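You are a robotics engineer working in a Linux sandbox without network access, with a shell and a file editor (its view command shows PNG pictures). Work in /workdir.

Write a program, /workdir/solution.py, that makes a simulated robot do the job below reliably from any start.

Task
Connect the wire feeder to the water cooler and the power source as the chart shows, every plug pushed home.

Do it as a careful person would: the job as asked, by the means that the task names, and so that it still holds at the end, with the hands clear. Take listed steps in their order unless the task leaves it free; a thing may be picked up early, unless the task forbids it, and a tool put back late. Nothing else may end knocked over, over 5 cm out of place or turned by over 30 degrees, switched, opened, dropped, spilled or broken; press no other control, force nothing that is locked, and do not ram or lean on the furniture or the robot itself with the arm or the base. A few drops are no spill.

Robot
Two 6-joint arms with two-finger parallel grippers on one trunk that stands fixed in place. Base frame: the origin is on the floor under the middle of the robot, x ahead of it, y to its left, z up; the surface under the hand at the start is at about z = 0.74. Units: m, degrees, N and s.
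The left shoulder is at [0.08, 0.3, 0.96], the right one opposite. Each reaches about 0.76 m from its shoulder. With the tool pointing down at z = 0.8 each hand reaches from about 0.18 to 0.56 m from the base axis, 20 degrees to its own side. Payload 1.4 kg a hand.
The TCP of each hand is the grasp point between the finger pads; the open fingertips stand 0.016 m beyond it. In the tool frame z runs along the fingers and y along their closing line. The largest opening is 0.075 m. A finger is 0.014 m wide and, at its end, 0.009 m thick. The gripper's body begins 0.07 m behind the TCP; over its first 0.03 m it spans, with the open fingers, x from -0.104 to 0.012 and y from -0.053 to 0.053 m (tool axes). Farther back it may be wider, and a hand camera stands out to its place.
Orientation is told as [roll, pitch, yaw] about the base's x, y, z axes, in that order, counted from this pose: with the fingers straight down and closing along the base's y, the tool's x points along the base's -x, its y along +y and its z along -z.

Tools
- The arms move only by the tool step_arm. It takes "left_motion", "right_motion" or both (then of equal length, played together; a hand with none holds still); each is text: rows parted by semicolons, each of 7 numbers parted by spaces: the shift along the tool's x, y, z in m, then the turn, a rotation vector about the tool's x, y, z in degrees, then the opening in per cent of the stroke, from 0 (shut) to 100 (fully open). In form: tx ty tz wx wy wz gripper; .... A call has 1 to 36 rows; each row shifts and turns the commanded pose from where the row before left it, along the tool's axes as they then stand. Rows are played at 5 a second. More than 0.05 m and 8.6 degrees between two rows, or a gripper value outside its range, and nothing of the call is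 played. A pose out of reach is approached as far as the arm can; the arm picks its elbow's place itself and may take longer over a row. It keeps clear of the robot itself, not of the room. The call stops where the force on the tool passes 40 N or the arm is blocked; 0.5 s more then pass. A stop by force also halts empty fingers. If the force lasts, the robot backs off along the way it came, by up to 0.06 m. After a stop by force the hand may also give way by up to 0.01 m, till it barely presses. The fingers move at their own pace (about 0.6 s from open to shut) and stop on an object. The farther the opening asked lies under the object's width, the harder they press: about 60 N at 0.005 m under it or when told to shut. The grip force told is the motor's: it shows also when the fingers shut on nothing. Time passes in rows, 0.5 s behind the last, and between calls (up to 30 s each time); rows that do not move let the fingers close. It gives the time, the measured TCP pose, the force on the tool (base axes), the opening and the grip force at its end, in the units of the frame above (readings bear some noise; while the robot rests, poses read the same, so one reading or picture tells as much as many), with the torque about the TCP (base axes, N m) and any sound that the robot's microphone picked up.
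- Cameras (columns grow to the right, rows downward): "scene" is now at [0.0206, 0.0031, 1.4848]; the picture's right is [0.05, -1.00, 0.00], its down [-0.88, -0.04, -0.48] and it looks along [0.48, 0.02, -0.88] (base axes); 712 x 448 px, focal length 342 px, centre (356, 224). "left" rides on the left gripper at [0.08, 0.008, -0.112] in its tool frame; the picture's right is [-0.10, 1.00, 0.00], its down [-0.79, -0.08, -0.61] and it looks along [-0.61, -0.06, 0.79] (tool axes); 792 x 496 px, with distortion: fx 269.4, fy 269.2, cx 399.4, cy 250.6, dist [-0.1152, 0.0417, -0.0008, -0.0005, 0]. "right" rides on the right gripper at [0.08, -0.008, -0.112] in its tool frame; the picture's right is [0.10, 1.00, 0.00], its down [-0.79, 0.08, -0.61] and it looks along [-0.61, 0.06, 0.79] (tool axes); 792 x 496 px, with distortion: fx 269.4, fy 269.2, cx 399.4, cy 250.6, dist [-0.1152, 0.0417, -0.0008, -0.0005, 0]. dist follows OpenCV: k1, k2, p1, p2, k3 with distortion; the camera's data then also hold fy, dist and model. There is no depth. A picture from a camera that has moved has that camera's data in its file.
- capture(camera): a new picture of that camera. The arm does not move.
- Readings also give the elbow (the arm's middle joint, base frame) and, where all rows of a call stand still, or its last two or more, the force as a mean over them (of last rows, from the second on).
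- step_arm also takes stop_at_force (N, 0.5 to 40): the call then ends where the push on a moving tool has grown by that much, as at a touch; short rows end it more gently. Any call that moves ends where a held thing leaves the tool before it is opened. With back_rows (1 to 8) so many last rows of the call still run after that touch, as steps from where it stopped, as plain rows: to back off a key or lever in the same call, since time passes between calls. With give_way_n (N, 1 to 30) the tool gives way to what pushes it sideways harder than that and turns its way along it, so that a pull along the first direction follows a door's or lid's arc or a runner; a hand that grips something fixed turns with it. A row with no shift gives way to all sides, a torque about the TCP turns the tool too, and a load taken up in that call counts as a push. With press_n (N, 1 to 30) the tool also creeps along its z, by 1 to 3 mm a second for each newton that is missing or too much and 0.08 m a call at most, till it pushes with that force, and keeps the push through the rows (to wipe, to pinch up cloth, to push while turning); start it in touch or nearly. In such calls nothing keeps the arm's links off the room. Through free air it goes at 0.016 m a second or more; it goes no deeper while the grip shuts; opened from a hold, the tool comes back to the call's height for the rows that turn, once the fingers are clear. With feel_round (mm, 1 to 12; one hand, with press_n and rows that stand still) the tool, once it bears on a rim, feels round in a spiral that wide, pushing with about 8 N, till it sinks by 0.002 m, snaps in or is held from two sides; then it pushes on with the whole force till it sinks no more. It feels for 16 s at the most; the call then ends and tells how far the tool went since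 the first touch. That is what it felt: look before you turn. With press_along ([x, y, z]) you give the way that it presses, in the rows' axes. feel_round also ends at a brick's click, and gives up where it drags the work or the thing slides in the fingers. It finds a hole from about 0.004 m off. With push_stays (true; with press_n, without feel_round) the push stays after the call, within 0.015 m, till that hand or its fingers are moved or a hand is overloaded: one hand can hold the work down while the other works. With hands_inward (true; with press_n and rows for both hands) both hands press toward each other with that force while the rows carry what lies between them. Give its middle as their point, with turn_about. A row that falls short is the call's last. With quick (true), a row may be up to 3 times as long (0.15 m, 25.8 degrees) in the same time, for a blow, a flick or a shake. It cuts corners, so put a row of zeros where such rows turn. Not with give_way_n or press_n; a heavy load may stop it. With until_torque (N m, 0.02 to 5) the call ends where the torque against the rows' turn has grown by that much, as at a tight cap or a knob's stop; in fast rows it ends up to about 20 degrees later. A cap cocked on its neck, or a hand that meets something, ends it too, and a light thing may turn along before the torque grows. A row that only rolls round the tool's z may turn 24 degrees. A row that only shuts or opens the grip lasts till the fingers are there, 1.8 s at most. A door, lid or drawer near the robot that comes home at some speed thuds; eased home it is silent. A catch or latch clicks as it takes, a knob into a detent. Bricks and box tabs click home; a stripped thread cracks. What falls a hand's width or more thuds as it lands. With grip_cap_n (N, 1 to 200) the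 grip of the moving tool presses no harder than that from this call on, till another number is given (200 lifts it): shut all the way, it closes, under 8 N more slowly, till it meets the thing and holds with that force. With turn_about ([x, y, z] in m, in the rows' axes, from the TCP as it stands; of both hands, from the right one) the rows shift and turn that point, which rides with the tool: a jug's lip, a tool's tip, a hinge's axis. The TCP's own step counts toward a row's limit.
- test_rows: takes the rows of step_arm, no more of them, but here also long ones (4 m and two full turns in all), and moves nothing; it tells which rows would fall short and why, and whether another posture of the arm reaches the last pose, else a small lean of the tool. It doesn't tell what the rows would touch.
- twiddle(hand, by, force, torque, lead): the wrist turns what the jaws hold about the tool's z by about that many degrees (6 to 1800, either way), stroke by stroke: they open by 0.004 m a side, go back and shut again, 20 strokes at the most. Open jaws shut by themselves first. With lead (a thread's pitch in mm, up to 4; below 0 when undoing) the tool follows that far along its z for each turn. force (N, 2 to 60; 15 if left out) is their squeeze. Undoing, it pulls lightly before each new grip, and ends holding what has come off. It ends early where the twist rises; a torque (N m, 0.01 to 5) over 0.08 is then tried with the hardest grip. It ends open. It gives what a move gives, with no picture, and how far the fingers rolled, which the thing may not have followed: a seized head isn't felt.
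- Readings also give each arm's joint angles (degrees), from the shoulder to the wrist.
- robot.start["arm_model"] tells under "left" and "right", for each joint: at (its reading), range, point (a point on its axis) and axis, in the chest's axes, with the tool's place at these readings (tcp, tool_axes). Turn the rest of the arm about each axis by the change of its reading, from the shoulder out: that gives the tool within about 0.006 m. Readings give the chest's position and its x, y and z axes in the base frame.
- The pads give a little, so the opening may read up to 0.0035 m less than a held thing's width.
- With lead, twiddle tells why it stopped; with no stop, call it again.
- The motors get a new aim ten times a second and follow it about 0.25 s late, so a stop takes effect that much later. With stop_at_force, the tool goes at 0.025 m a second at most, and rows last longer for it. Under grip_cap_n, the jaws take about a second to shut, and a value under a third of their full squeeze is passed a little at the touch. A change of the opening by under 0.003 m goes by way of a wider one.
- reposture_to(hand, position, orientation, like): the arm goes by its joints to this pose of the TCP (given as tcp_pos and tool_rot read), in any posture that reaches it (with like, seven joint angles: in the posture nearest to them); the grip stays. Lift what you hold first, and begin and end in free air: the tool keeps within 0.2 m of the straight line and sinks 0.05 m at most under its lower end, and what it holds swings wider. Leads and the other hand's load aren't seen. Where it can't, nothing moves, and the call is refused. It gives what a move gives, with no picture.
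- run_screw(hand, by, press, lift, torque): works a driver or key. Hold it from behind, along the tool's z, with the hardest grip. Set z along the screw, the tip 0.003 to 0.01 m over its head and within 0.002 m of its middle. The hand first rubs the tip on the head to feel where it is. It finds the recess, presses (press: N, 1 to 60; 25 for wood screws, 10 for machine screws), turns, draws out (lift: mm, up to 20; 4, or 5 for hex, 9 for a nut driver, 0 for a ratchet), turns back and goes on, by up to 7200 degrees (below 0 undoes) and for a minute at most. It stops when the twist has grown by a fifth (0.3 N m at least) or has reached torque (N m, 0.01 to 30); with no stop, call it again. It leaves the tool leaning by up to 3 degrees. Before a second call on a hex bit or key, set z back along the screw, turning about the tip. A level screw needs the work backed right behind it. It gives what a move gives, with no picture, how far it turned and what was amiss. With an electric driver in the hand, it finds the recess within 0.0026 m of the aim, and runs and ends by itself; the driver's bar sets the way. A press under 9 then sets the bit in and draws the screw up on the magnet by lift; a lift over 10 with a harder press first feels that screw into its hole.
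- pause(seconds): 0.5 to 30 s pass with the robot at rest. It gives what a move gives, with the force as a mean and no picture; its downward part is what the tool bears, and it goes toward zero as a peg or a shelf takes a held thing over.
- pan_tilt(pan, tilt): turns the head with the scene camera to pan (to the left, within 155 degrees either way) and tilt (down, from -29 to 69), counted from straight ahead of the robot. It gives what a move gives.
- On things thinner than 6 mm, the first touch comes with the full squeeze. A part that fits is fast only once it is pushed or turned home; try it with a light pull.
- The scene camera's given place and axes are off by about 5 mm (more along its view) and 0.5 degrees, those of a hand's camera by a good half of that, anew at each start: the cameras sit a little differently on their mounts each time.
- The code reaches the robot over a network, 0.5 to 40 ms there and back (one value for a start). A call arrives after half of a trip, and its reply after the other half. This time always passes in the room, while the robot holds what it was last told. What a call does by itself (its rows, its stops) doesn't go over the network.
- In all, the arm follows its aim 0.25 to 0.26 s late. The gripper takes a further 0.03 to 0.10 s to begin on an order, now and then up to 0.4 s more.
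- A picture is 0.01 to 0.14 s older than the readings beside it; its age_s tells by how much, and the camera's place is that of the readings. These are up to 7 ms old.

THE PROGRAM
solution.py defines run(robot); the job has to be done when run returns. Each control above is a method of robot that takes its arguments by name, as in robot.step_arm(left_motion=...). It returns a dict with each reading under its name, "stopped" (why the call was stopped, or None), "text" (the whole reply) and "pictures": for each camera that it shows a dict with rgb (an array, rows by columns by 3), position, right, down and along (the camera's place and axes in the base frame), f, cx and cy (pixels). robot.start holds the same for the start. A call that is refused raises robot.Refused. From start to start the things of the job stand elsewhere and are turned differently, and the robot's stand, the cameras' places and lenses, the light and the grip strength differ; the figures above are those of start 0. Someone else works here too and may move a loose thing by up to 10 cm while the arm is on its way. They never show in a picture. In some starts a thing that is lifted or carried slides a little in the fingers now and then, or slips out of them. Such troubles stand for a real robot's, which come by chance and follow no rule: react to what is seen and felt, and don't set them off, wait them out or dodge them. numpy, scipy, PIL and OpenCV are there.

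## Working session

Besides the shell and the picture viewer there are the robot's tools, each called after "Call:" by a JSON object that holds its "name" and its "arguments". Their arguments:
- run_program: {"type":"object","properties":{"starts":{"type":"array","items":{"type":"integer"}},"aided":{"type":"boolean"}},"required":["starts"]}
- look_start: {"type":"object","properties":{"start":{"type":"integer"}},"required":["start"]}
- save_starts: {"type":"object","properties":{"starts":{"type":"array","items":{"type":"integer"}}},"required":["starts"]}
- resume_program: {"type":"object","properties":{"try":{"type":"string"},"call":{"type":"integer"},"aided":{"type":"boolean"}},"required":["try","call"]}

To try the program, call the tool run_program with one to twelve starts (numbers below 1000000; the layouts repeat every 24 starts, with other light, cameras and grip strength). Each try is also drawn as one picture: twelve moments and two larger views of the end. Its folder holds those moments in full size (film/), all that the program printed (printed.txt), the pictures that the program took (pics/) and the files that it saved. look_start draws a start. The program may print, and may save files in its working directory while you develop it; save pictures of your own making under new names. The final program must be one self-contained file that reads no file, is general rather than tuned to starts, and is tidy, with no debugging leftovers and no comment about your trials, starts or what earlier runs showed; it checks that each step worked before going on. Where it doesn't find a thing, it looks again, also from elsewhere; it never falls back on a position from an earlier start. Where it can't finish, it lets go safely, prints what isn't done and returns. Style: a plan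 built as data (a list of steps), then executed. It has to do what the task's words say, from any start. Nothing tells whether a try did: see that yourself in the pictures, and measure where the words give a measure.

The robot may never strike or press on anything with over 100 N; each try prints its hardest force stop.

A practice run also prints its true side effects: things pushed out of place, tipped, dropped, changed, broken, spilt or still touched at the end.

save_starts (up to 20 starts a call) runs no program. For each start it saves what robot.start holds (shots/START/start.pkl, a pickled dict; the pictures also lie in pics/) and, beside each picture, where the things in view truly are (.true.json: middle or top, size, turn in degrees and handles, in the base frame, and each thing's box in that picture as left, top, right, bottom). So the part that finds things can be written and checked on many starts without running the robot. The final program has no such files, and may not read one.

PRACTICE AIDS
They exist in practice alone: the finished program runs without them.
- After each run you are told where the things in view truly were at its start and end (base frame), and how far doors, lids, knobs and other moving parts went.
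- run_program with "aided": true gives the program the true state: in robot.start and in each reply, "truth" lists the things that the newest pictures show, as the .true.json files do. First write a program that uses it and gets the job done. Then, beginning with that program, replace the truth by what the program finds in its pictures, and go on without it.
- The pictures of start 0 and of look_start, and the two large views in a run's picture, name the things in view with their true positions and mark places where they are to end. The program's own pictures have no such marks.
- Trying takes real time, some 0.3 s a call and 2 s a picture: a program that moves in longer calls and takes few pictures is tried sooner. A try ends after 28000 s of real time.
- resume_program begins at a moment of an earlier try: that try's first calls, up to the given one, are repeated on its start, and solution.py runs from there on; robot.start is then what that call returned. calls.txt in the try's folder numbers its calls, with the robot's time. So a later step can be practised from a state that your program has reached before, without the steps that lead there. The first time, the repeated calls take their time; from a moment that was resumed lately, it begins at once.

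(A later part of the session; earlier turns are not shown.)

```bash
cd /workdir; cat src/p6_holds.py
```

```text
# ------------------------------------------------------------------------------ choosing holds

ENOUGH_ROOM = 0.002
PLENTY_OF_ROOM = 0.014
RESTING_BEND = 0.085
ABOUT_TURN = level(0, 0, 0, np.pi)
DOWNWARD = Pose(np.zeros(3), spin(1, np.pi / 2))


def grasp(spine, radius, lean, roll):
    """The tool that holds a lying lead there, with a fingertip on the bench, and the tool lifted from there."""
    axes = tool_axes(spine.heading, lean, roll)
    upward = (spin(2, spine.heading) @ spin(0, roll))[..., 2]
    height = 0.003 * np.abs(axes[..., 2, 0]) + (radius + 0.003) * np.abs(axes[..., 2, 1]) - 0.017 * axes[..., 2, 2]
    tool = Pose(spine.at + ((TABLE + height - spine.at[..., 2]) / upward[..., 2])[..., None] * upward, axes)
    return tool, tool.moved(0.065 * upward - 0.012 * spine.ahead)


def open_for(radius):
    return 2 * radius + 0.013


@dataclass
class Hold:
    """A way to hold one end of a lead: by its plug, ready for a socket, or just so as to move it.

    The spine is the pose on the lying lead between the fingers, so far behind the plug's tip, with x toward it. The hand
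    faces the same way unless it is flipped. The cable is what there is of it between the hold and the lead's other plug.
    """
    side: str
    colour: str
    machine: str
    sighting: Sighting
    spine: Pose
    behind: float
    radius: float
    flip: float
    lean: float
    roll: float
    cable: float
    merit: float
    ready: bool = False
    plug: Pose = None
    width: float = 0.0

    @property
    def lead(self):
        return LEADS[self.colour]

    def tools_at(self, spine, roll=None):
        return grasp(spine @ level(0, 0, 0, self.flip), self.radius, self.lean, self.roll if roll is None else roll)

    @property
    def in_hand(self):
        """The spine in the tool's frame."""
        spine = level(0, 0, TABLE + self.radius, 0)
        return self.tools_at(spine, 0.0)[0].inverse() @ spine

    def outlet(self, spine):
        """Where the cable sets out toward the lead's other end."""
        return spine @ level(min(self.behind - self.lead.length, 0), 0, 0, np.pi)

    @property
    def hanging_length(self):
        return self.cable + self.lead.length

    @property
    def load(self):
        tip = self.in_hand.points([(min(self.behind, 0.12), 0, 0)])
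        return np.vstack([self.outlet(self.in_hand).points([(STIFF_END, 0, 0)]), tip])


def other_machine(colour, machine):
    return next(name for name, _ in CHART[colour] if name != machine)


def machine_for(colour, side):
    return next(machine for machine, _ in CHART[colour] if own_side(colour, machine) == side)


def own_side(colour, machine):
    """Which of a lead's two sockets, the left or the right, is the one in this machine."""
    order = list(MACHINES)
    return "left" if order.index(machine) < order.index(other_machine(colour, machine)) else "right"


def tether_length(cable):
    return cable - 2 * STIFF_END - 0.02


def resting_curve(calibration, colour, machine, length):
    """The pose, so far along the cable, of a lead that sits in this machine and bends round toward its other one."""
    way = SIDES[own_side(colour, machine)]
    angle = min(length / RESTING_BEND, np.pi / 2)
    aside = length + RESTING_BEND * (1 - np.cos(angle) - angle)
    return socket_outlet(calibration, colour, machine) @ level(RESTING_BEND * np.sin(angle), way * aside, 0, way * angle)


def station(calibration, side):
    """Where a plug's tip is best laid for the arm on that side: out at the end of the row of machines, pointing away."""
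    if side == "left":
        return calibration.front @ level(-0.19, bench_end(calibration) - 0.03, 0, np.pi / 2)
    return calibration.front @ level(-0.18, -0.5, 0, -np.pi / 2)


def bench_end(calibration):
    return (calibration.front.inverse() @ calibration.panel("cooler")).at[1] + WALL


def off_the_bench(calibration, points):
    """How far points lie outside the free strip between the machines and the bench's edge."""
    return Box(calibration.front, (-0.22, -0.62, -1), (-0.07, bench_end(calibration) - 0.02, 1)).distance(points).clip(0)


def nominal_plug(lead):
    """Where a plug lies in the tool's frame when it is held ready."""
    tool, _ = grasp(level(0, 0, TABLE + lead.radius, 0), lead.radius, lead.lean, 0.0)
    return tool.inverse() @ level(lead.hold_at, 0, TABLE + lead.radius, 0)


def room_to_grasp(room, tools, radius):
    opening = open_for(np.max(radius))
    return np.minimum(np.minimum(*(room.clearance_at(tool, opening) for tool in tools)), PLENTY_OF_ROOM)


def crowding(room, bench, lead, spine, radius, tool):
    """How much other leads are in the way of a hand that comes down on this one, counted as a loss of room."""
    beside = grid((-0.006, 0.002, 0.01), (-0.012, -0.006, 0.006, 0.012))
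    beside = beside + np.asarray(radius)[..., None, None] * np.sign(beside) * [0, 1]
    camera = tool @ level(*GRIPPER_BALLS[-1, :3], 0)
    under_camera = bench.clutter(lead, Pose(camera.at, spine.axes), grid((-0.012, 0, 0.012), (-0.016, -0.008, 0, 0.008, 0.016)))
    return (0.018 * bench.clutter(lead, spine, beside) + 0.008 * under_camera * (camera.at[..., 2] < TABLE + 0.045)
            + 0.5 * (0.005 - room.gap_to_loops(tool, hand_balls(0.03))).clip(0, 0.05))


def plug_crowding(bench, lead, plug):
    """The same for other leads that a plug rests on or against."""
    return 0.012 * bench.clutter(lead, plug, grid(-lead.length * np.linspace(0, 1.2, 7), np.linspace(-1, 1, 5) * (lead.radius + 0.003)))


def plugging_pose(room, lead, socket, held):
    """The socket, rolled about its axis so that the hand has most room, and how much that is."""
    rolls = np.arange(-50, 51, 5) * DEG
    mouths = socket @ Pose(np.zeros(3), spin(0, rolls))
    gap = np.min([room.clearance_at(mouths.moved(depth * socket.ahead) @ held.inverse(), opening)
                  for depth, opening in ((lead.pin, open_for(lead.radius)), (-0.04, 2 * lead.radius))], 0)
    gap[overstretched(room.calibration.joints(room.side, mouths.moved(0.04 * socket.ahead) @ held.inverse()))] = -1
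    best = np.argmax(np.minimum(gap, 0.008) - 0.005 * np.abs(rolls))
    return mouths[best], gap[best]


def ready_holds(room, colour, machine, sighting):
    """The holds from which a plug can be pushed into a socket."""
    lead = LEADS[colour]
    rolls = np.arange(-30, 31, 7.5) * DEG
    spine = sighting.plug @ level(-lead.hold_at, 0, 0, 0)
    tools = grasp(spine, lead.radius, lead.lean, rolls)
    gap = room_to_grasp(room, tools, lead.radius)
    merit = (gap - 0.012 * np.abs(rolls) - plug_crowding(sighting.bench, lead, sighting.plug)
             - crowding(room, sighting.bench, lead, spine, lead.radius, tools[0]))
    return [Hold(room.side, colour, machine, sighting, spine, lead.hold_at, lead.radius, 0.0, lead.lean, rolls[i],
                 CABLE_LENGTH, merit[i], ready=True) for i in np.flatnonzero(gap > ENOUGH_ROOM)]


def moving_holds(room, colour, machine, sighting, anchor):
    """The holds for hoisting a lead or for laying its end elsewhere."""
    lead = LEADS[colour]
    body_end = max(part[1] for part in lead.parts if part[2] * MM > 0.9 * lead.radius) * MM
    on_body = sighting.behind < body_end - 0.004
    usable = np.flatnonzero(sighting.shown & (on_body | (sighting.behind > lead.length + 0.015)))
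    usable = np.r_[usable[:10], usable[10:24:2]]
    index, flip, lean, roll = grid(usable, (0, np.pi), np.arange(-20, 41, 20) * DEG, np.arange(-30, 31, 15) * DEG).T
    index = index.astype(int)
    spine, behind = sighting.spine[index], sighting.behind[index]
    radius = np.where(on_body, lead.radius, lead.cable_radius)[index]
    cable = CABLE_LENGTH - (behind - lead.length).clip(0)
    if anchor and sighting.match == 0:
        cable = np.minimum(cable, np.linalg.norm(spine.at - anchor.at, axis=1) + 0.02)
    tools = grasp(spine @ level(0, 0, 0, flip), radius, lean, roll)
    gap = room_to_grasp(room, tools, radius)
    merit = (gap - 0.03 * roll ** 2 - 0.005 * np.abs(roll) - 0.002 * np.abs(lean) - 0.05 * behind - 0.1 * (behind - 0.14).clip(0) - 0.01
             - crowding(room, sighting.bench, lead, spine, radius, tools[0]))
    pinches = on_body[index] | (np.abs(roll) < 20 * DEG)
    return [Hold(room.side, colour, machine, sighting, spine[i], behind[i], radius[i], flip[i], lean[i], roll[i],
                 cable[i], merit[i]) for i in np.flatnonzero(pinches & (gap > ENOUGH_ROOM))]


def room_to_hover(room, hold, tools):
    """What there is of room for a hand that holds an end over the bench, as a merit."""
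    tips = tools.points(hold.load)[:, 1]
    gap = np.min([room.clearance_at(tools, 2 * hold.radius)] + [box.distance(tips) - 0.01 for box in room.firm], 0)
    balls = np.vstack([hand_balls(2 * hold.radius), np.column_stack([hold.load, [0.01, 0.01]])])
    soft_gap = room.gap_to_loops(tools, balls)
    return np.where(gap > 0.008, np.minimum(gap, 0.02), -1) + np.minimum(soft_gap, 0.01) + 2 * np.minimum(soft_gap, 0)


def room_to_lay(room, bench, hold, spines, roll):
    """What there is of room on the bench for the hand and the end that it lays down, as a merit."""
    tools = hold.tools_at(spines, roll)
    gap = room_to_grasp(room, tools, hold.radius)
    tips = spines @ level(min(hold.behind, 0.2), 0, 0, 0)
    return (np.where(gap > ENOUGH_ROOM, gap / 2, -1) - crowding(room, bench, hold.lead, spines, hold.radius, tools[0]) / 2
            - (0.02 - np.min([box.distance(tips.at) for box in room.firm], 0)).clip(0) - plug_crowding(bench, hold.lead, tips))


def place_to_lay(room, bench, hold, taker, anchor):
    """Where to lay a held end so that the taker (a room) can then hold its plug ready: the spine and the roll.

    That is near its station or, if the lead's other plug sits in its socket (the anchor), near its resting curve.
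    """
    lead, calibration = hold.lead, room.calibration
    wanted = station(calibration, hold.side) @ level(-hold.behind, 0, 0, 0)
    if anchor:
        wanted = resting_curve(calibration, hold.colour, other_machine(hold.colour, hold.machine), hold.cable - 0.02)
    dx, dy, swing = grid(np.arange(-0.3, 0.081, 0.02), np.arange(-0.16, 0.161, 0.02), np.arange(-60, 61, 10) * DEG).T
    spines = wanted @ level(dx, dy, TABLE + hold.radius - wanted.at[2], swing)
    plugs = spines @ level(min(hold.behind, 0.2), 0, 0, 0)
    grips = plugs @ level(-lead.hold_at, 0, 0, 0)
    roll, ease = room.least_turn((0, -20, 20), lambda roll: hold.tools_at(spines, roll)[0])
    merit = (-0.06 * np.abs(dx) - 0.04 * np.abs(dy) - 0.012 * np.abs(swing) + ease
             - 0.4 * (off_the_bench(calibration, plugs.at) + off_the_bench(calibration, spines.at))
             - 0.3 * (0.03 - np.linalg.norm(spines.at - hold.spine.at, axis=1)).clip(0)
             - 0.3 * (0.04 - room.across_to_loops(grips, np.arange(-0.14, 0, 0.04))).clip(0)
             - 0.6 * (0.035 - room.across_to_loops(grips, np.arange(-0.02, 0.061, 0.02))).clip(0))
    if anchor:
        ties = [outlet.points([(STIFF_END, 0, 0)])[..., 0, :] for outlet in (hold.outlet(spines), anchor)]
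        merit -= np.linalg.norm(ties[0] - ties[1], axis=-1) > tether_length(hold.cable)
    keep = np.argsort(0.012 * RANDOM.uniform(size=len(merit)) - merit)[:600]
    spines, plugs, grips, roll = spines[keep], plugs[keep], grips[keep], roll[keep]
    tools = grasp(grips, lead.radius, lead.lean, 0.0)
    merit = (merit[keep] + room_to_lay(room, bench, hold, spines, roll) - crowding(room, bench, lead, grips, lead.radius, tools[0])
             + room_to_grasp(taker, tools, lead.radius).clip(-0.03)
             - 0.02 * bench.clutter(lead, plugs, grid(np.arange(-0.16, 0.01, 0.02), np.arange(-0.03, 0.031, 0.006))))
    best = np.argmax(merit)
    if merit[best] < -0.5:
        raise Setback("there is no place to lay it down")
    return spines[best], roll[best]


def holding_pose(room, hold, outlets, merit):
    """The tool pose, with room and at ease, that puts a held end's outlet at the best of these poses."""
    tools = outlets @ hold.outlet(hold.in_hand).inverse()
    merit = merit + np.minimum(room.leeway(room.calibration.joints(room.side, tools)), 0.04) - ~room.reaches(tools)
    keep = np.argsort(-merit)[:600]
    merit = merit[keep] + room_to_hover(room, hold, tools[keep])
    if merit.max() < -0.5:
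        raise Setback(f"there is no room for the {room.side} hand with its end")
    return tools[keep[np.argmax(merit)]]


def following_pose(room, hold, far):
    """Where a hand can hold its end at ease while the cable runs to it from a far outlet."""
    back, left, height, heading = grid(np.arange(0.1, 0.29, 0.02), np.arange(-0.66, 0.61, 0.02), (0.07, 0.1, 0.13, 0.16),
                                       np.arange(-120, 121, 10) * DEG).T
    spines = room.calibration.front @ level(-back, left, TABLE + height - SOCKET_ROW, heading)
    own = hold.outlet(spines)
    chord = own.at - far.at
    leaving, arriving = (wrapped(heading - np.arctan2(chord[:, 1], chord[:, 0])) for heading in (far.heading, spines.heading))
    at_ease = 0.95 * hold.cable * (1 - (2 * leaving ** 2 - leaving * arriving + 2 * arriving ** 2) / 30)
    stretch = np.linalg.norm(chord + STIFF_END * (own.ahead - far.ahead), axis=1) - tether_length(hold.cable)
    merit = (-0.3 * np.abs(np.linalg.norm(chord, axis=1) - at_ease) - (stretch > -0.005) - 0.1 * height
             - 0.012 * (leaving ** 2 + leaving * arriving + arriving ** 2) - 0.2 * off_the_bench(room.calibration, spines.at))
    keep = np.argsort(-merit)[:12000]
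    return holding_pose(room, hold, own[keep], merit[keep])


def attitudes(dips):
    """Poses at the origin whose x points every way at these dips (degrees), with every roll about it."""
    heading, dip, roll = grid(np.arange(0, 360, 15), dips, np.arange(0, 360, 15)).T * DEG
    return Pose(np.zeros(3), spin(2, heading) @ spin(1, dip) @ spin(0, roll))


def taking_poses(lead, plugs):
    """The tool poses by which a hand comes up to a hanging plug from the side of its z, ending where it holds it ready."""
    return [plugs @ Pose(np.array([-up, 0, out]), spin(1, swing)) @ nominal_plug(lead).inverse()
            for up, out, swing in ((0.04, 0.08, 20 * DEG), (0.015, 0.045, 7 * DEG), (0, 0, 0))]


def room_to_take(room, lead, plugs):
    return np.min([room.clearance_at(tools, 0.05) for tools in taking_poses(lead, plugs)], 0).clip(max=0.04)


def facing(room, lead, plug):
    """A hanging plug, rolled about its axis so that its z points to the side from which a hand can best take it."""
    plugs = plug @ Pose(np.zeros(3), spin(0, np.arange(-180, 180, 4) * DEG))
    gap = room_to_take(room, lead, plugs)
    if gap.max() < ENOUGH_ROOM:
        raise Setback("the hanging plug is out of reach")
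    return plugs[np.argmax(gap)]


def hanging_spot(room, lead):
    """Where a plug is best hung up for this arm to take it: over the middle of the bench, and facing the hand."""
    way, front = SIDES[room.side], room.calibration.front
    back, aside, heading = grid(np.arange(0.11, 0.22, 0.02), np.arange(-0.1, 0.3, 0.03), np.arange(40, 150, 5) * DEG).T
    plugs = front @ level(-back, way * aside, TABLE + 0.14 - SOCKET_ROW, 0)
    plugs = level(*plugs.at.T, way * heading) @ DOWNWARD
    merit = (room_to_take(room, lead, plugs) + distances(plugs.at, room.loops).min(1).clip(max=0.05)
             - 0.1 * np.abs(back - 0.17) - 0.1 * np.abs(plugs.at[:, 1]) + RANDOM.uniform(0, 0.003, len(back)))
    return plugs[np.argmax(merit)]


def hoisting_pose(room, hold, spot):
    """Where a hand holds its end so that the other plug hangs at a spot, with the cable bending away from the hand that is to
    take it there. If this hand keeps its hold, the two holds are to twist the cable little."""
    outlets = attitudes((0, 20, 40, 60, 75))
    outlets = outlets.moved(spot.at - dangling(outlets, hold.hanging_length).at[-1])
    sideways = outlets.ahead * [1, 1, 0]
    merit = 0.015 * (sideways @ spot.axes[:, 2]).clip(max=0) - 0.01 * np.linalg.norm(sideways, axis=1)
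    if hold.ready:
        hand_side = outlets.heading - np.arctan2(outlets.axes[:, 2, 1], outlets.axes[:, 2, 2])
        merit += 0.01 * SIDES[hold.side] * wrapped(hand_side - np.pi)
    return holding_pose(room, hold, outlets, merit)


def leaving_pose(room, hold, outlet, spot):
    """Where a hand first hoists a lead, if loops lie over it on its way to the spot: short of them. Else None."""
    front = room.calibration.front
    held, wanted = (front.inverse() @ outlet).at[1], (front.inverse() @ spot).at[1]
    way = np.sign(held - wanted)
    loops = way * front.inverse().points(room.loops[1:])[:, 1]
    between = loops[(loops > way * wanted) & (loops < way * held)]
    if len(between) == 0:
        return None
    outlets, beyond = attitudes((0, 20, 40, 60, 75)), between.max() - way * wanted + 0.07
    beyond = beyond + RANDOM.uniform(0, 0.15, len(outlets.at))
    tips = spot.at - 0.05 * UP + way * beyond[:, None] * front.axes[:, 1]
    outlets = outlets.moved(tips - dangling(outlets, hold.hanging_length).at[-1])
    return holding_pose(room, hold, outlets, 0.01 * outlets.ahead @ outlet.ahead - 0.1 * beyond)


def spread_pose(room, hold, middle, cable):
    """Where a hand holds its end when the lead sags between both hands, on either side of a middle."""
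    inward = -SIDES[hold.side] * room.calibration.front.axes[:, 1]
    outlets = attitudes((0, 20, 40, 60)).moved(middle.at - 0.38 * cable * inward)
    return holding_pose(room, hold, outlets, 0.04 * outlets.ahead @ unit(inward - 0.7 * UP))


def releasing_pose(room, hold, far, cable):
    """Where a hand can let go of its end so that it hangs still from a far outlet."""
    end = dangling(far, cable - 0.015)[-1]
    outlets = attitudes((-30, -45, -60, -75, -89))
    outlets = outlets.moved(end.at + 0.06 * (-end.ahead - outlets.ahead))
    return holding_pose(room, hold, outlets, -0.05 * outlets.ahead @ end.ahead)
```

```bash
cd /workdir; cat src/p5_motion.py; cat dev/harness.py
```

```text
# ------------------------------------------------------------------------------ moving the arms

PARKED = np.array([0, -15, 78, 62, 90, 0]) * DEG
JOINT_LEVER = np.array([0.4, 0.45, 0.35, 0.25, 0.2, 0.12])
ROW_SHIFT, ROW_TURN = 0.048, 8.4 * DEG
FINGER_COUNT = 2 * len(FINGER_BALLS)


class Setback(Exception):
    """Something did not work out; the step can be tried again."""


def other(side):
    return "left" if side == "right" else "right"


def rows_needed(start, end):
    cosine = (np.sum(start.axes * end.axes, (-2, -1)) - 1) / 2
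    return np.maximum(np.linalg.norm(end.at - start.at, axis=-1) / ROW_SHIFT,
                      np.arccos(np.clip(cosine, -1, 1)) / ROW_TURN)


class Body:
    """The robot's readings and commands. Its poses are as the arms read them, not calibrated."""

    def __init__(self, robot):
        self.robot = robot
        self.popped = False
        self.note(robot.start)
        self.aim = dict(self.read)
        self.grip = {side: STROKE for side in SIDES}

    def note(self, reply):
        self.read, self.opening, self.force = {}, {}, {}
        for side in SIDES:
            turned = Rotation.from_euler("xyz", reply[side + "_tool_rot"], degrees=True).as_matrix()
            self.read[side] = Pose(np.array(reply[side + "_tcp_pos"], float), turned @ np.diag([-1.0, 1, -1]))
            self.opening[side] = float(reply[side + "_opening"])
            self.force[side] = np.array(reply[side + "_contact_force"], float)
        self.heard = " ".join(line for line in reply["text"].splitlines() if line.startswith("heard"))
        self.popped |= "pop" in self.heard

    def play(self, paths, pace=1.0, rest=0, **options):
        """Takes the commanded poses, in step, along straight lines through the paths, then rests for some rows."""
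        rows = {side: [] for side in paths}
        for poses in zip(*paths.values()):
            count = int(max(rows_needed(self.aim[side], pose) for side, pose in zip(paths, poses)) / pace) + 1
            for side, pose in zip(paths, poses):
                line = self.aim[side].toward(pose, np.linspace(0, 1, count + 1))
                steps = line[:-1].inverse() @ line[1:]
                rows[side] += list(np.column_stack([steps.at, turn_vector(steps.axes) / DEG]))
                self.aim[side] = pose
        texts = {side: [" ".join(f"{value:.5f}" for value in (*row, min(100 * self.grip[side] / STROKE, 100)))
                        for row in rows[side] + [np.zeros(6)] * rest] for side in paths}
        for first in range(0, max(map(len, texts.values())), 36):
            try:
                reply = self.robot.step_arm(**{side + "_motion": ";".join(texts[side][first:first + 36]) for side in paths}, **options)
                self.note(reply)
                trouble = reply["stopped"]
            except self.robot.Refused as refusal:
                trouble = f"refused: {refusal}"
            if trouble:
                self.aim.update({side: self.read[side] for side in paths})
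                raise Setback(f"a move was {trouble}")

    def move(self, paths, **options):
        """Like play, but counted from where the tools have got to, which takes out their lag."""
        self.aim.update({side: self.read[side] for side in paths})
        self.play(paths, **options)

    def set_grip(self, side, opening):
        self.grip[side] = opening
        self.play({side: []}, rest=2)


def gap_between(balls, far_balls):
    """How much farther apart two arms are than they have to be."""
    (centres, radii), (far_centres, far_radii) = balls, far_balls
    apart = np.linalg.norm(centres[..., ::2, None, :] - far_centres[..., None, ::2, :], axis=-1)
    return (apart - radii[::2, None] - far_radii[::2]).min((-2, -1)) - 0.03


def socket_outlet(calibration, colour, machine):
    """Where the cable leaves a plug that sits in this socket."""
    lead = LEADS[colour]
    return calibration.socket(machine, colour) @ level(lead.pin - lead.length, 0, 0, np.pi)


def hanging_loop(first, last):
    """Points along the drooping cable between two outlets."""
    t = np.linspace(0, 1, 24)[:, None]
    arm = 0.75 * (CABLE_LENGTH - 0.7 * np.linalg.norm(first.at - last.at))
    bulge = 3 * t * (1 - t) * arm * ((1 - t) * first.ahead + t * last.ahead)
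    return first.at + t * t * (3 - 2 * t) * (last.at - first.at) + bulge - 0.05 * (4 * t * (1 - t)) ** 1.5 * UP


def dangling(outlets, length):
    """Poses, with x onward, along a cable that hangs free from an outlet. The first index counts along it."""
    lengths = np.linspace(0, length, 31).reshape((-1,) + (1,) * outlets.heading.ndim)
    slant = np.arccos(np.clip(-outlets.ahead[..., 2], -1, 1)) * np.exp(-lengths / BEND_LENGTH)
    steps = np.stack([np.sin(slant), 0 * slant, -np.cos(slant)], -1) * length / 30
    return Pose(outlets.at, spin(2, outlets.heading)) @ Pose(np.cumsum(steps, 0) - (steps + steps[0]) / 2, spin(1, np.pi / 2 - slant))


class Room:
    """What one arm has to keep clear of: firm things, the other arm's balls, and the leads that hang from their sockets."""

    def __init__(self, side, calibration, seated, far_balls=None, far_lead=-UP):
        self.side, self.calibration, self.far_balls = side, calibration, far_balls
        self.firm = [*calibration.boxes(seated), *TRUNK, *SHOULDERS,
                     Box(calibration.panel("cooler"), (-0.5, WALL + 0.02, -1), (1, 1, 1))]
        outlets = [[socket_outlet(calibration, *end) for end in seated if end[0] == colour] for colour in LEADS]
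        self.loops = np.vstack([far_lead] + [hanging_loop(ends[0], ends[-1]) for ends in outlets if ends])

    def leeway(self, q):
        """How far the joints are from their limits, counted as a gap."""
        read = self.calibration.read_joints(self.side, q)
        return 0.15 * np.minimum(read - JOINT_RANGE[:, 0], JOINT_RANGE[:, 1] - read).min(-1) - overstretched(q)

    def reaches(self, tools):
        return self.leeway(self.calibration.joints(self.side, tools)) > 0.002

    def least_turn(self, angles, tools_at):
        """For many tool poses that depend on an angle: the smallest that lets the arm reach at ease, and its merit."""
        angles = np.array(angles) * DEG
        leeway = np.array([self.leeway(self.calibration.joints(self.side, tools_at(angle))) for angle in angles])
        merit = np.where(leeway > 0.002, np.minimum(leeway - 0.014, 0), -1) - 0.012 * np.abs(angles)[:, None]
        return angles[merit.argmax(0)], merit.max(0)

    def clearance(self, q, opening):
        """The least gap between the arm and anything firm."""
        centres, radii = self.calibration.balls(self.side, q, opening)
        gap = np.min([box.distance(centres) for box in self.firm], 0)
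        gap[..., -len(WRIST_BALLS) - 9:] -= 0.006
        gap[..., -2:] += 0.05
        over_bench = centres[..., 2] - TABLE + 0.03 * (np.arange(len(radii)) < FINGER_COUNT)
        least = np.minimum((np.minimum(gap, over_bench) - radii).min(-1), self.leeway(q))
        return least if self.far_balls is None else np.minimum(least, gap_between((centres, radii), self.far_balls))

    def clearance_at(self, tools, opening):
        return self.clearance(self.calibration.joints(self.side, tools), opening)

    def across_to_loops(self, spines, alongs):
        """The least distance, seen from above, between the hanging leads and some points along each spine."""
        return distances(spines.points(grid(alongs, [0], [0]))[..., :2], self.loops[:, :2]).min((-2, -1))

    def gap_to_loops(self, tools, balls):
        """The least gap between the hanging leads and some balls (x, y, z, radius) that ride on the tool."""
        return (distances(tools.points(balls[:, :3]), self.loops).min(-1) - balls[:, 3]).min(-1) - 0.012


@dataclass
class Mover:
    """An arm about to move. Its load is some points, in the tool's frame, on a lead that it carries: the first on the cable."""
    room: Room
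    opening: float
    load: np.ndarray


class Router:
    """Finds clear ways for one arm or for both. Joint angles have one row for each mover.

    Where two movers carry a lead, or one does and its other end is tied to a place, the ends stay within the tether's length.
    """

    def __init__(self, movers, ties, tether):
        self.movers, self.ties, self.tether = movers, ties, tether
        self.calibration = movers[0].room.calibration
        self.sides = [mover.room.side for mover in movers]

    def tools(self, q):
        return [self.calibration.tool(side, q[..., i, :]) for i, side in enumerate(self.sides)]

    def joints(self, tools):
        return np.stack([self.calibration.joints(side, tool) for side, tool in zip(self.sides, tools)], -2)

    def gaps(self, q):
        """Columns of gaps that must stay open, followed by each mover's gap to the lying and hanging leads."""
        firm, soft, ties = [], [], list(self.ties)
        for i, (mover, tool) in enumerate(zip(self.movers, self.tools(q))):
            firm.append(mover.room.clearance(q[:, i], mover.opening))
            balls = np.vstack([hand_balls(mover.opening), np.column_stack([mover.load, np.full(len(mover.load), 0.02)])])
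            low = (tool.points(balls[:, :3])[..., 2] - balls[:, 3]).min(1) - TABLE - 0.025
            soft.append(np.minimum(mover.room.gap_to_loops(tool, balls), low) + 0.01)
            if len(mover.load):
                carried = tool.points(mover.load)
                firm.append(np.min([carried[..., 2] - TABLE] + [box.distance(carried) - 0.008 for box in mover.room.firm], 0)[:, 1:].min(1))
                ties.append(carried[:, 0])
        if len(self.movers) == 2:
            firm.append(gap_between(*(self.calibration.balls(side, q[:, i], 0.03) for i, side in enumerate(self.sides))))
        if len(ties) == 2:
            firm.append(self.tether - np.linalg.norm(ties[0] - ties[1], axis=-1))
        return np.stack(firm + soft, -1)

    def climb_out(self, q):
        """The joint angles straight above these, for each mover as far up as is clear and is needed."""
        count, heights = len(self.movers), []
        for i in range(count):
            lifts = 0.01 * np.arange(15)[:, None] * (np.arange(count) == i)
            gap = self.gaps(self.joints([tool.moved(lift[:, None] * UP) for tool, lift in zip(self.tools(q), lifts.T)]))
            fine = (gap >= np.minimum(gap[0] - 0.003, 0.012))[:, :-count].all(1) & np.r_[True, gap[:-1, i - count] < 0.02]
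            heights.append(0.01 * max(np.argmin(np.r_[fine, False]) - 1, 0))
        return self.joints([tool.moved(height * UP) for tool, height in zip(self.tools(q), heights)])

    def straight(self, start, goal, shares):
        """Joint angles along the way on which the tools go straight."""
        return self.joints([a.toward(b, shares) for a, b in zip(self.tools(start), self.tools(goal))])

    def rows_between(self, start, goal):
        rows = max(rows_needed(a, b) for a, b in zip(self.tools(start), self.tools(goal)))
        return self.straight(start, goal, np.linspace(0, 1, int(np.ceil(rows / 0.9 - 0.001)) + 1))[1:]

    def route(self, start, goal):
        """Joint angles, a row apart, along a clear way that rises out of the leads and sinks among them upright."""
        rise, descent = self.climb_out(start), self.climb_out(goal)
        for margin, mind_leads in ((0.02, True), (0.012, True), (0.012, False), (0.005, False)):
            detour = self.detour(rise, descent, margin, mind_leads)
            if detour is not None:
                corners = [start, rise, *detour, descent, goal]
                return np.vstack([self.rows_between(a, b) for a, b in zip(corners[:-1], corners[1:])])
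        raise Setback("there is no clear way")

    def vias(self, start, goal):
        """Random joint angles round the way that is straight in the joints, and round the one that is straight in the room."""
        shares = RANDOM.uniform(size=200)
        vias = RANDOM.permutation(np.vstack([start + shares[:, None, None] * (goal - start), self.straight(start, goal, shares)]))
        vias += RANDOM.uniform(0, 0.7, (400, 1, 1)) ** 3 * (PARKED - vias) * [0, 1, 1, 1, 0, 0]
        return vias + RANDOM.uniform(0, 0.25, (400, 1, 1)) ** 2 * RANDOM.normal(size=vias.shape) / JOINT_LEVER

    def detour(self, start, goal, margin, mind_leads):
        """Corners between two sets of joint angles that keep the gaps open by a margin, except near the ends; or None."""
        def distance(a, b):
            return np.linalg.norm((a - b) * JOINT_LEVER, axis=-1).max(-1)

        ends = np.array([start, goal])
        at_ends = self.gaps(ends)

        def clear(q):
            wanted = np.minimum((at_ends + 0.1 * distance(q[:, None], ends)[..., None]).min(1) - 0.003, margin)
            wanted[:, -len(self.movers):] -= 0.007 if mind_leads else 1
            return (self.gaps(q) >= wanted).all(1)

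        def passable(a, b):
            line = self.straight(a, b, np.linspace(0, 1, int(distance(a, b) / 0.015) + 3))
            return (np.abs(np.diff(line, axis=0)) < 20 * DEG).all() and clear(line).all()

        for lift in (0, 0.03, 0.06, 0.09):
            over_start, over_goal = self.joints([tool.moved(lift * UP) for tool in self.tools(ends)])
            if passable(over_start, over_goal) and passable(start, over_start) and passable(over_goal, goal):
                return [over_start, over_goal]
        vias = self.vias(start, goal)
        nodes = np.vstack([ends, vias[clear(vias)][:40]])
        cost = distance(nodes[:, None], nodes) ** 1.2 + 0.02
        checked = set()
        for _ in range(80):
            onward = dijkstra(cost, indices=1, return_predecessors=True)[1]
            if onward[0] < 0:
                break
            chain = [0]
            while chain[-1] != 1:
                chain.append(onward[chain[-1]])
            for a, b in set(zip(chain[:-1], chain[1:])) - checked:
                if not passable(nodes[a], nodes[b]):
                    cost[a, b] = cost[b, a] = np.inf
                    break
                checked.add((a, b))
            else:
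                return nodes[chain[1:-1]]
        return None


"""dev harness: logs calls, snapshots the job; solution.py sets options and calls run"""
import sys,pickle,time,copy,functools,traceback,io,builtins
sys.path.insert(0,'/workdir/dev')
import sol; from sol import *
np.set_printoptions(precision=4,suppress=True,linewidth=200)
class Proxy:
    def __init__(s,robot,n=0):
        s.r=robot; s.start=robot.start; s.Refused=robot.Refused; s.n=n; s.log=[]; s.last=robot.start; s.truth=robot.start.get('truth')
    def __getattr__(s,name):
        if name.startswith('__'): raise AttributeError(name)
        def call(**kw):
            r=getattr(s.r,name)(**kw); s.n+=1
            if 'time_s' in r: s.last=r
            if 'truth' in r and name=='capture': s.truth=r['truth']
            s.log.append((s.n,name,kw,{k:v for k,v in r.items() if k!='pictures'}))
            for l in r['text'].split('\n'):
                if l and not l.startswith(('left_','right_','time_s','chest','head','truth','left joints','right joints','picture','stops so')) and name!='capture': say('   |',l[:120])
            return r
        return call
P=None; LOG=[None]; FAIL=[]
def say(*a):
    if LOG[0] is None: LOG[0]=open('log.txt','w')
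    print(f'[{P.n} {P.last["time_s"]:.0f}s]',*a,file=LOG[0],flush=True)
def told(*a): say('!!',*a); FAIL.append(a)
class Pk(pickle.Pickler):
    def persistent_id(s,o):
        if o is P: return 'robot'
        if isinstance(o,(Bench,View)): return 'none'
class Un(pickle.Unpickler):
    def persistent_load(s,i): return P if i=='robot' else None
def snap(job,tag,extra=None):
    with open(f'snap_{P.n:03d}_{tag}.pkl','wb') as f: Pk(f).dump((job,extra))
def load(f): return Un(open(f,'rb')).load()
def wrap(cls,name,before=None,after=None):
    f=getattr(cls,name)
    def g(self,*a,**k):
        if before: before(self,*a,**k)
        r=f(self,*a,**k)
        if after: after(self,r,*a,**k)
        return r
    setattr(cls,name,g)
def tplug(colour,near):
    c=[t for t in (P.truth or []) if t['name']==colour+' plug' and 'centre' in t]
    return min(c,key=lambda t:np.linalg.norm(np.array(t['centre'])-near)) if c else None
def cmp(colour,plug):
    c=plug.at-plug.ahead*LEADS[colour].length/2; t=tplug(colour,c)
    return '' if t is None else "T(%.0f %.1f %.1f)"%tuple((np.array(t['centre'])-c)@plug.axes*1e3)+f" tilt {t['tilt']}"
def fr(p):
    q=JOB[0].calibration.panel('feeder').inverse()@p; return f'{-q.at[0]*100:.0f}/{q.at[1]*100:+.0f}@{q.heading/DEG:.0f}'
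def hs(h): return f"{h.side[0].upper()}{'!' if h.ready else '~'}{h.machine[0] if h.machine else '*'+h.colour} {fr(h.spine)} s{h.behind*1e3:.0f}{' flip' if h.flip else ''} l{h.lean/DEG:.0f} r{h.roll/DEG:.0f} m{h.merit*1e3:.0f} match {h.sighting.match:.2f}"
def ts(side,tool):
    j=JOB[0]; p=tool@j.holds[side].in_hand; return f'{side[0].upper()} {fr(p)} h{(p.at[2]-TABLE)*100:.0f}'+(f' dip{-np.arcsin(np.clip(p.ahead[2],-1,1))/DEG:.0f}' if abs(p.ahead[2])>0.1 else '')+(f' r{np.arctan2(p.axes[2,1],p.axes[2,2])/DEG:.0f}' if abs(p.axes[2,1])>0.1 else '')
VERB=[0]
def hooks():
    sol.print=told
    wrap(Job,'choose_hold',after=lambda j,h,*a:h or say('nohold')); wrap(Job,'choose_hold',after=lambda j,h,*a:h and say('hold',hs(h),cmp(h.colour,h.sighting.plug)))
    wrap(Job,'aim_again',after=lambda j,h,h0:(AIM.__setitem__(0,h),say('aimed' if h is not h0 else 'BLIND',np.round((h0.spine.inverse()@h.spine).at[:2]*1e3,1),f'{(h.spine.heading-h0.spine.heading)/DEG:.1f}',cmp(h.colour,h.spine@level(h.behind,0,0,0)) if h.ready else '')))
    def grip(b,r,side,o):
        if o==0 and AIM[0]:
            j=JOB[0]; h=AIM[0]; t=h.tools_at(h.spine)[0]; e=t.inverse()@j.tool(side); say('shut',b.opening[side],'F',b.force[side],'tool err',np.round((j.tool(side).at-t.at)@h.spine.axes*1e3,1),np.round(turn_vector(e.axes)/DEG,1))
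    wrap(Body,'set_grip',after=grip)
    def lk(j,v,cam,*a,**k):
        if cam!='scene':
            d=j.drift[cam]; t=j.calibration.true_tool(cam,j.body.read[cam])
            if VERB[0]>1 or not v.anchored: say('look',cam,v.anchored,'drift',np.round(((d@t).at-t.at)*1e3,1),np.round(turn_vector(d.axes)/DEG,2),np.round(j.calibration.state[Calibration.SLOTS[cam]][:6]/DEG,1))
        elif not v.anchored: say('look scene',v.anchored)
        snap(j,'look',(cam,v.pose))
    wrap(Job,'look',after=lk)
    def ph(p):
        j=p.job; side,mouth,held=p.side,p.mouth,p.plug; h=j.holds[side]; snap(j,'push',(side,h.lead,mouth,held)); PUSH[:]=[side,mouth,held]; say('push',side[0].upper()+h.machine[0],'roll',round(np.arcsin(mouth.axes[2,1])/DEG),'held',np.round((nominal_plug(h.lead).inverse()@held).at*1e3,1),cmp(h.colour,j.tool(side)@held))
    def done(*a):
        if TIPS: say('   tips',''.join(TIPS))
        PUSH.clear(); TIPS.clear()
    wrap(Push,'run',before=ph,after=done); wrap(Push,'find_rim',after=lambda p,r:TIPS.append(' rim %.1f'%(r*1e3))); wrap(Push,'drive',before=lambda p,r:TIPS.append(' [%.1f %.1f %.1f:'%((p.tip[0]-r)*1e3,*p.tip[1:]*1e3)),after=lambda p,d,r:TIPS.append(' =%.1f]'%(d*1e3)))
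    def pl(b,r,paths,*a,**k):
        if PUSH and TIPS and TIPS[-1][-1] in ':)':
            side=PUSH[0]; TIPS.append('(%.1f %.1f %.1f %.0fN)'%(*((JOB[0].tool(side)@PUSH[2]).at-PUSH[1].at)@spin(2,PUSH[1].heading)*1e3,-b.force[side]@PUSH[1].ahead))
    wrap(Body,'play',after=pl)
    wrap(Job,'free_hands',before=done)
    def go(j,goals,**k):
        if set(goals)&set(j.holds): say('carry',' '.join(ts(s,t) for s,t in goals.items()))
    wrap(Job,'go',before=go)
    wrap(Job,'put_down',before=lambda j,h:say('down',h.side[0].upper()))
    wrap(Job,'hoist',before=lambda j,h:say('hoist',h.side[0].upper()))
    wrap(Job,'let_go',before=lambda j,h:say('letgo',h.side[0].upper()))
    wrap(Job,'take_hanging',before=lambda j,h:(AIM.__setitem__(0,None),say('take',other(h.side)[0].upper())),after=lambda j,r,h:say('taken',j.body.opening[other(h.side)],np.round((nominal_plug(h.lead).inverse()@j.holds[other(h.side)].plug).at*1e3,1)))
    ofit=sol.fit_hanging
    def fh(sights,lead,guess,doubt):
        plug,m=ofit(sights,lead,guess,doubt); colour=[c for c in LEADS if LEADS[c] is lead][0]; d=guess.inverse()@plug; mid=level(-lead.length/2,0,0,0)
        say('fit',len(sights),'m%.2f'%m,'moved',np.round((mid.inverse()@d@mid).at*1e3,1),np.round(turn_vector(d.axes)[1:]/DEG,1),'tilt %.1f'%(np.arccos(-plug.ahead[2])/DEG),cmp(colour,plug))
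        pickle.dump((colour,guess,plug,sights[-1].view.pose,sights[-1].view.camera,JOB[0].calibration.mount,JOB[0].tool(sights[-1].view.camera)),open(f'fit_{P.n:03d}.pkl','wb')); return plug,m
    sol.fit_hanging=fh
    wrap(Job,'get_bearings',after=lambda j,r:say('arms',j.arms,'mounted',j.mounted))
    def cn(j,colour):
        if sum(c==colour for c,_ in j.seated)<2: say('==',colour,f'real {time.time()-T0:.0f}')
    def ch(j,colour):
        snap(j,'step',colour)
        if time.time()-T0>LIMIT[0]: raise TimeoutError
    wrap(Job,'next_move',before=ch)
    def att(j,action,*a):
        def g(*a):
            try: action(*a)
            except ValueError: traceback.print_exc(file=LOG[0]); raise
        return oatt(j,g,*a)
    oatt=Job.attempt; Job.attempt=att
    wrap(Job,'connect',before=cn); wrap(Job,'lay_out',before=cn)
    wrap(Job,'__init__',after=lambda j,*a:JOB.__setitem__(0,j))
AIM=[None]
JOB=[None];TIPS=[];PUSH=[];T0=time.time();LIMIT=[1e9]
def start(robot,resume=None,verbose=0):
    global P
    VERB[0]=verbose; hooks()
    P=Proxy(robot,int(resume.split('snap_')[1].split('_')[0]) if resume else 0)
    if resume: JOB[0],extra=load(resume); return JOB[0],extra
    return None,None
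def judge(job):
    P.capture(camera='scene'); out=[]
    for colour,lead in LEADS.items():
        for m,_ in CHART[colour]:
            s=job.calibration.socket(m,colour); c=s.at+s.ahead*(lead.pin-lead.length/2); t=tplug(colour,c)
            e=None if t is None else (np.array(t['centre'])-c)@s.axes*1e3
            ok=e is not None and np.abs(e).max()<5; say('end',colour,m,(colour,m) in job.seated,None if e is None else e.round(1))
            if not ok or (colour,m) not in job.seated: out.append(colour+'/'+m[0])
    return out
def run(robot,verbose=1,limit=1200):
    LIMIT[0]=limit; start(robot,None,verbose)
    try: sol.run(P)
    except TimeoutError: print('TIMEOUT')
    except Exception: traceback.print_exc(file=LOG[0]); print(traceback.format_exc()[-400:])
    finally:
        miss=judge(JOB[0]) if P.truth else '?'; print('seated',len(JOB[0].seated),'missing',miss,'setbacks',len(FAIL),f'real {time.time()-T0:.0f} cpu {time.process_time():.0f}'); finish()
def finish(): pickle.dump(P.log,open('log.pkl','wb'))
```

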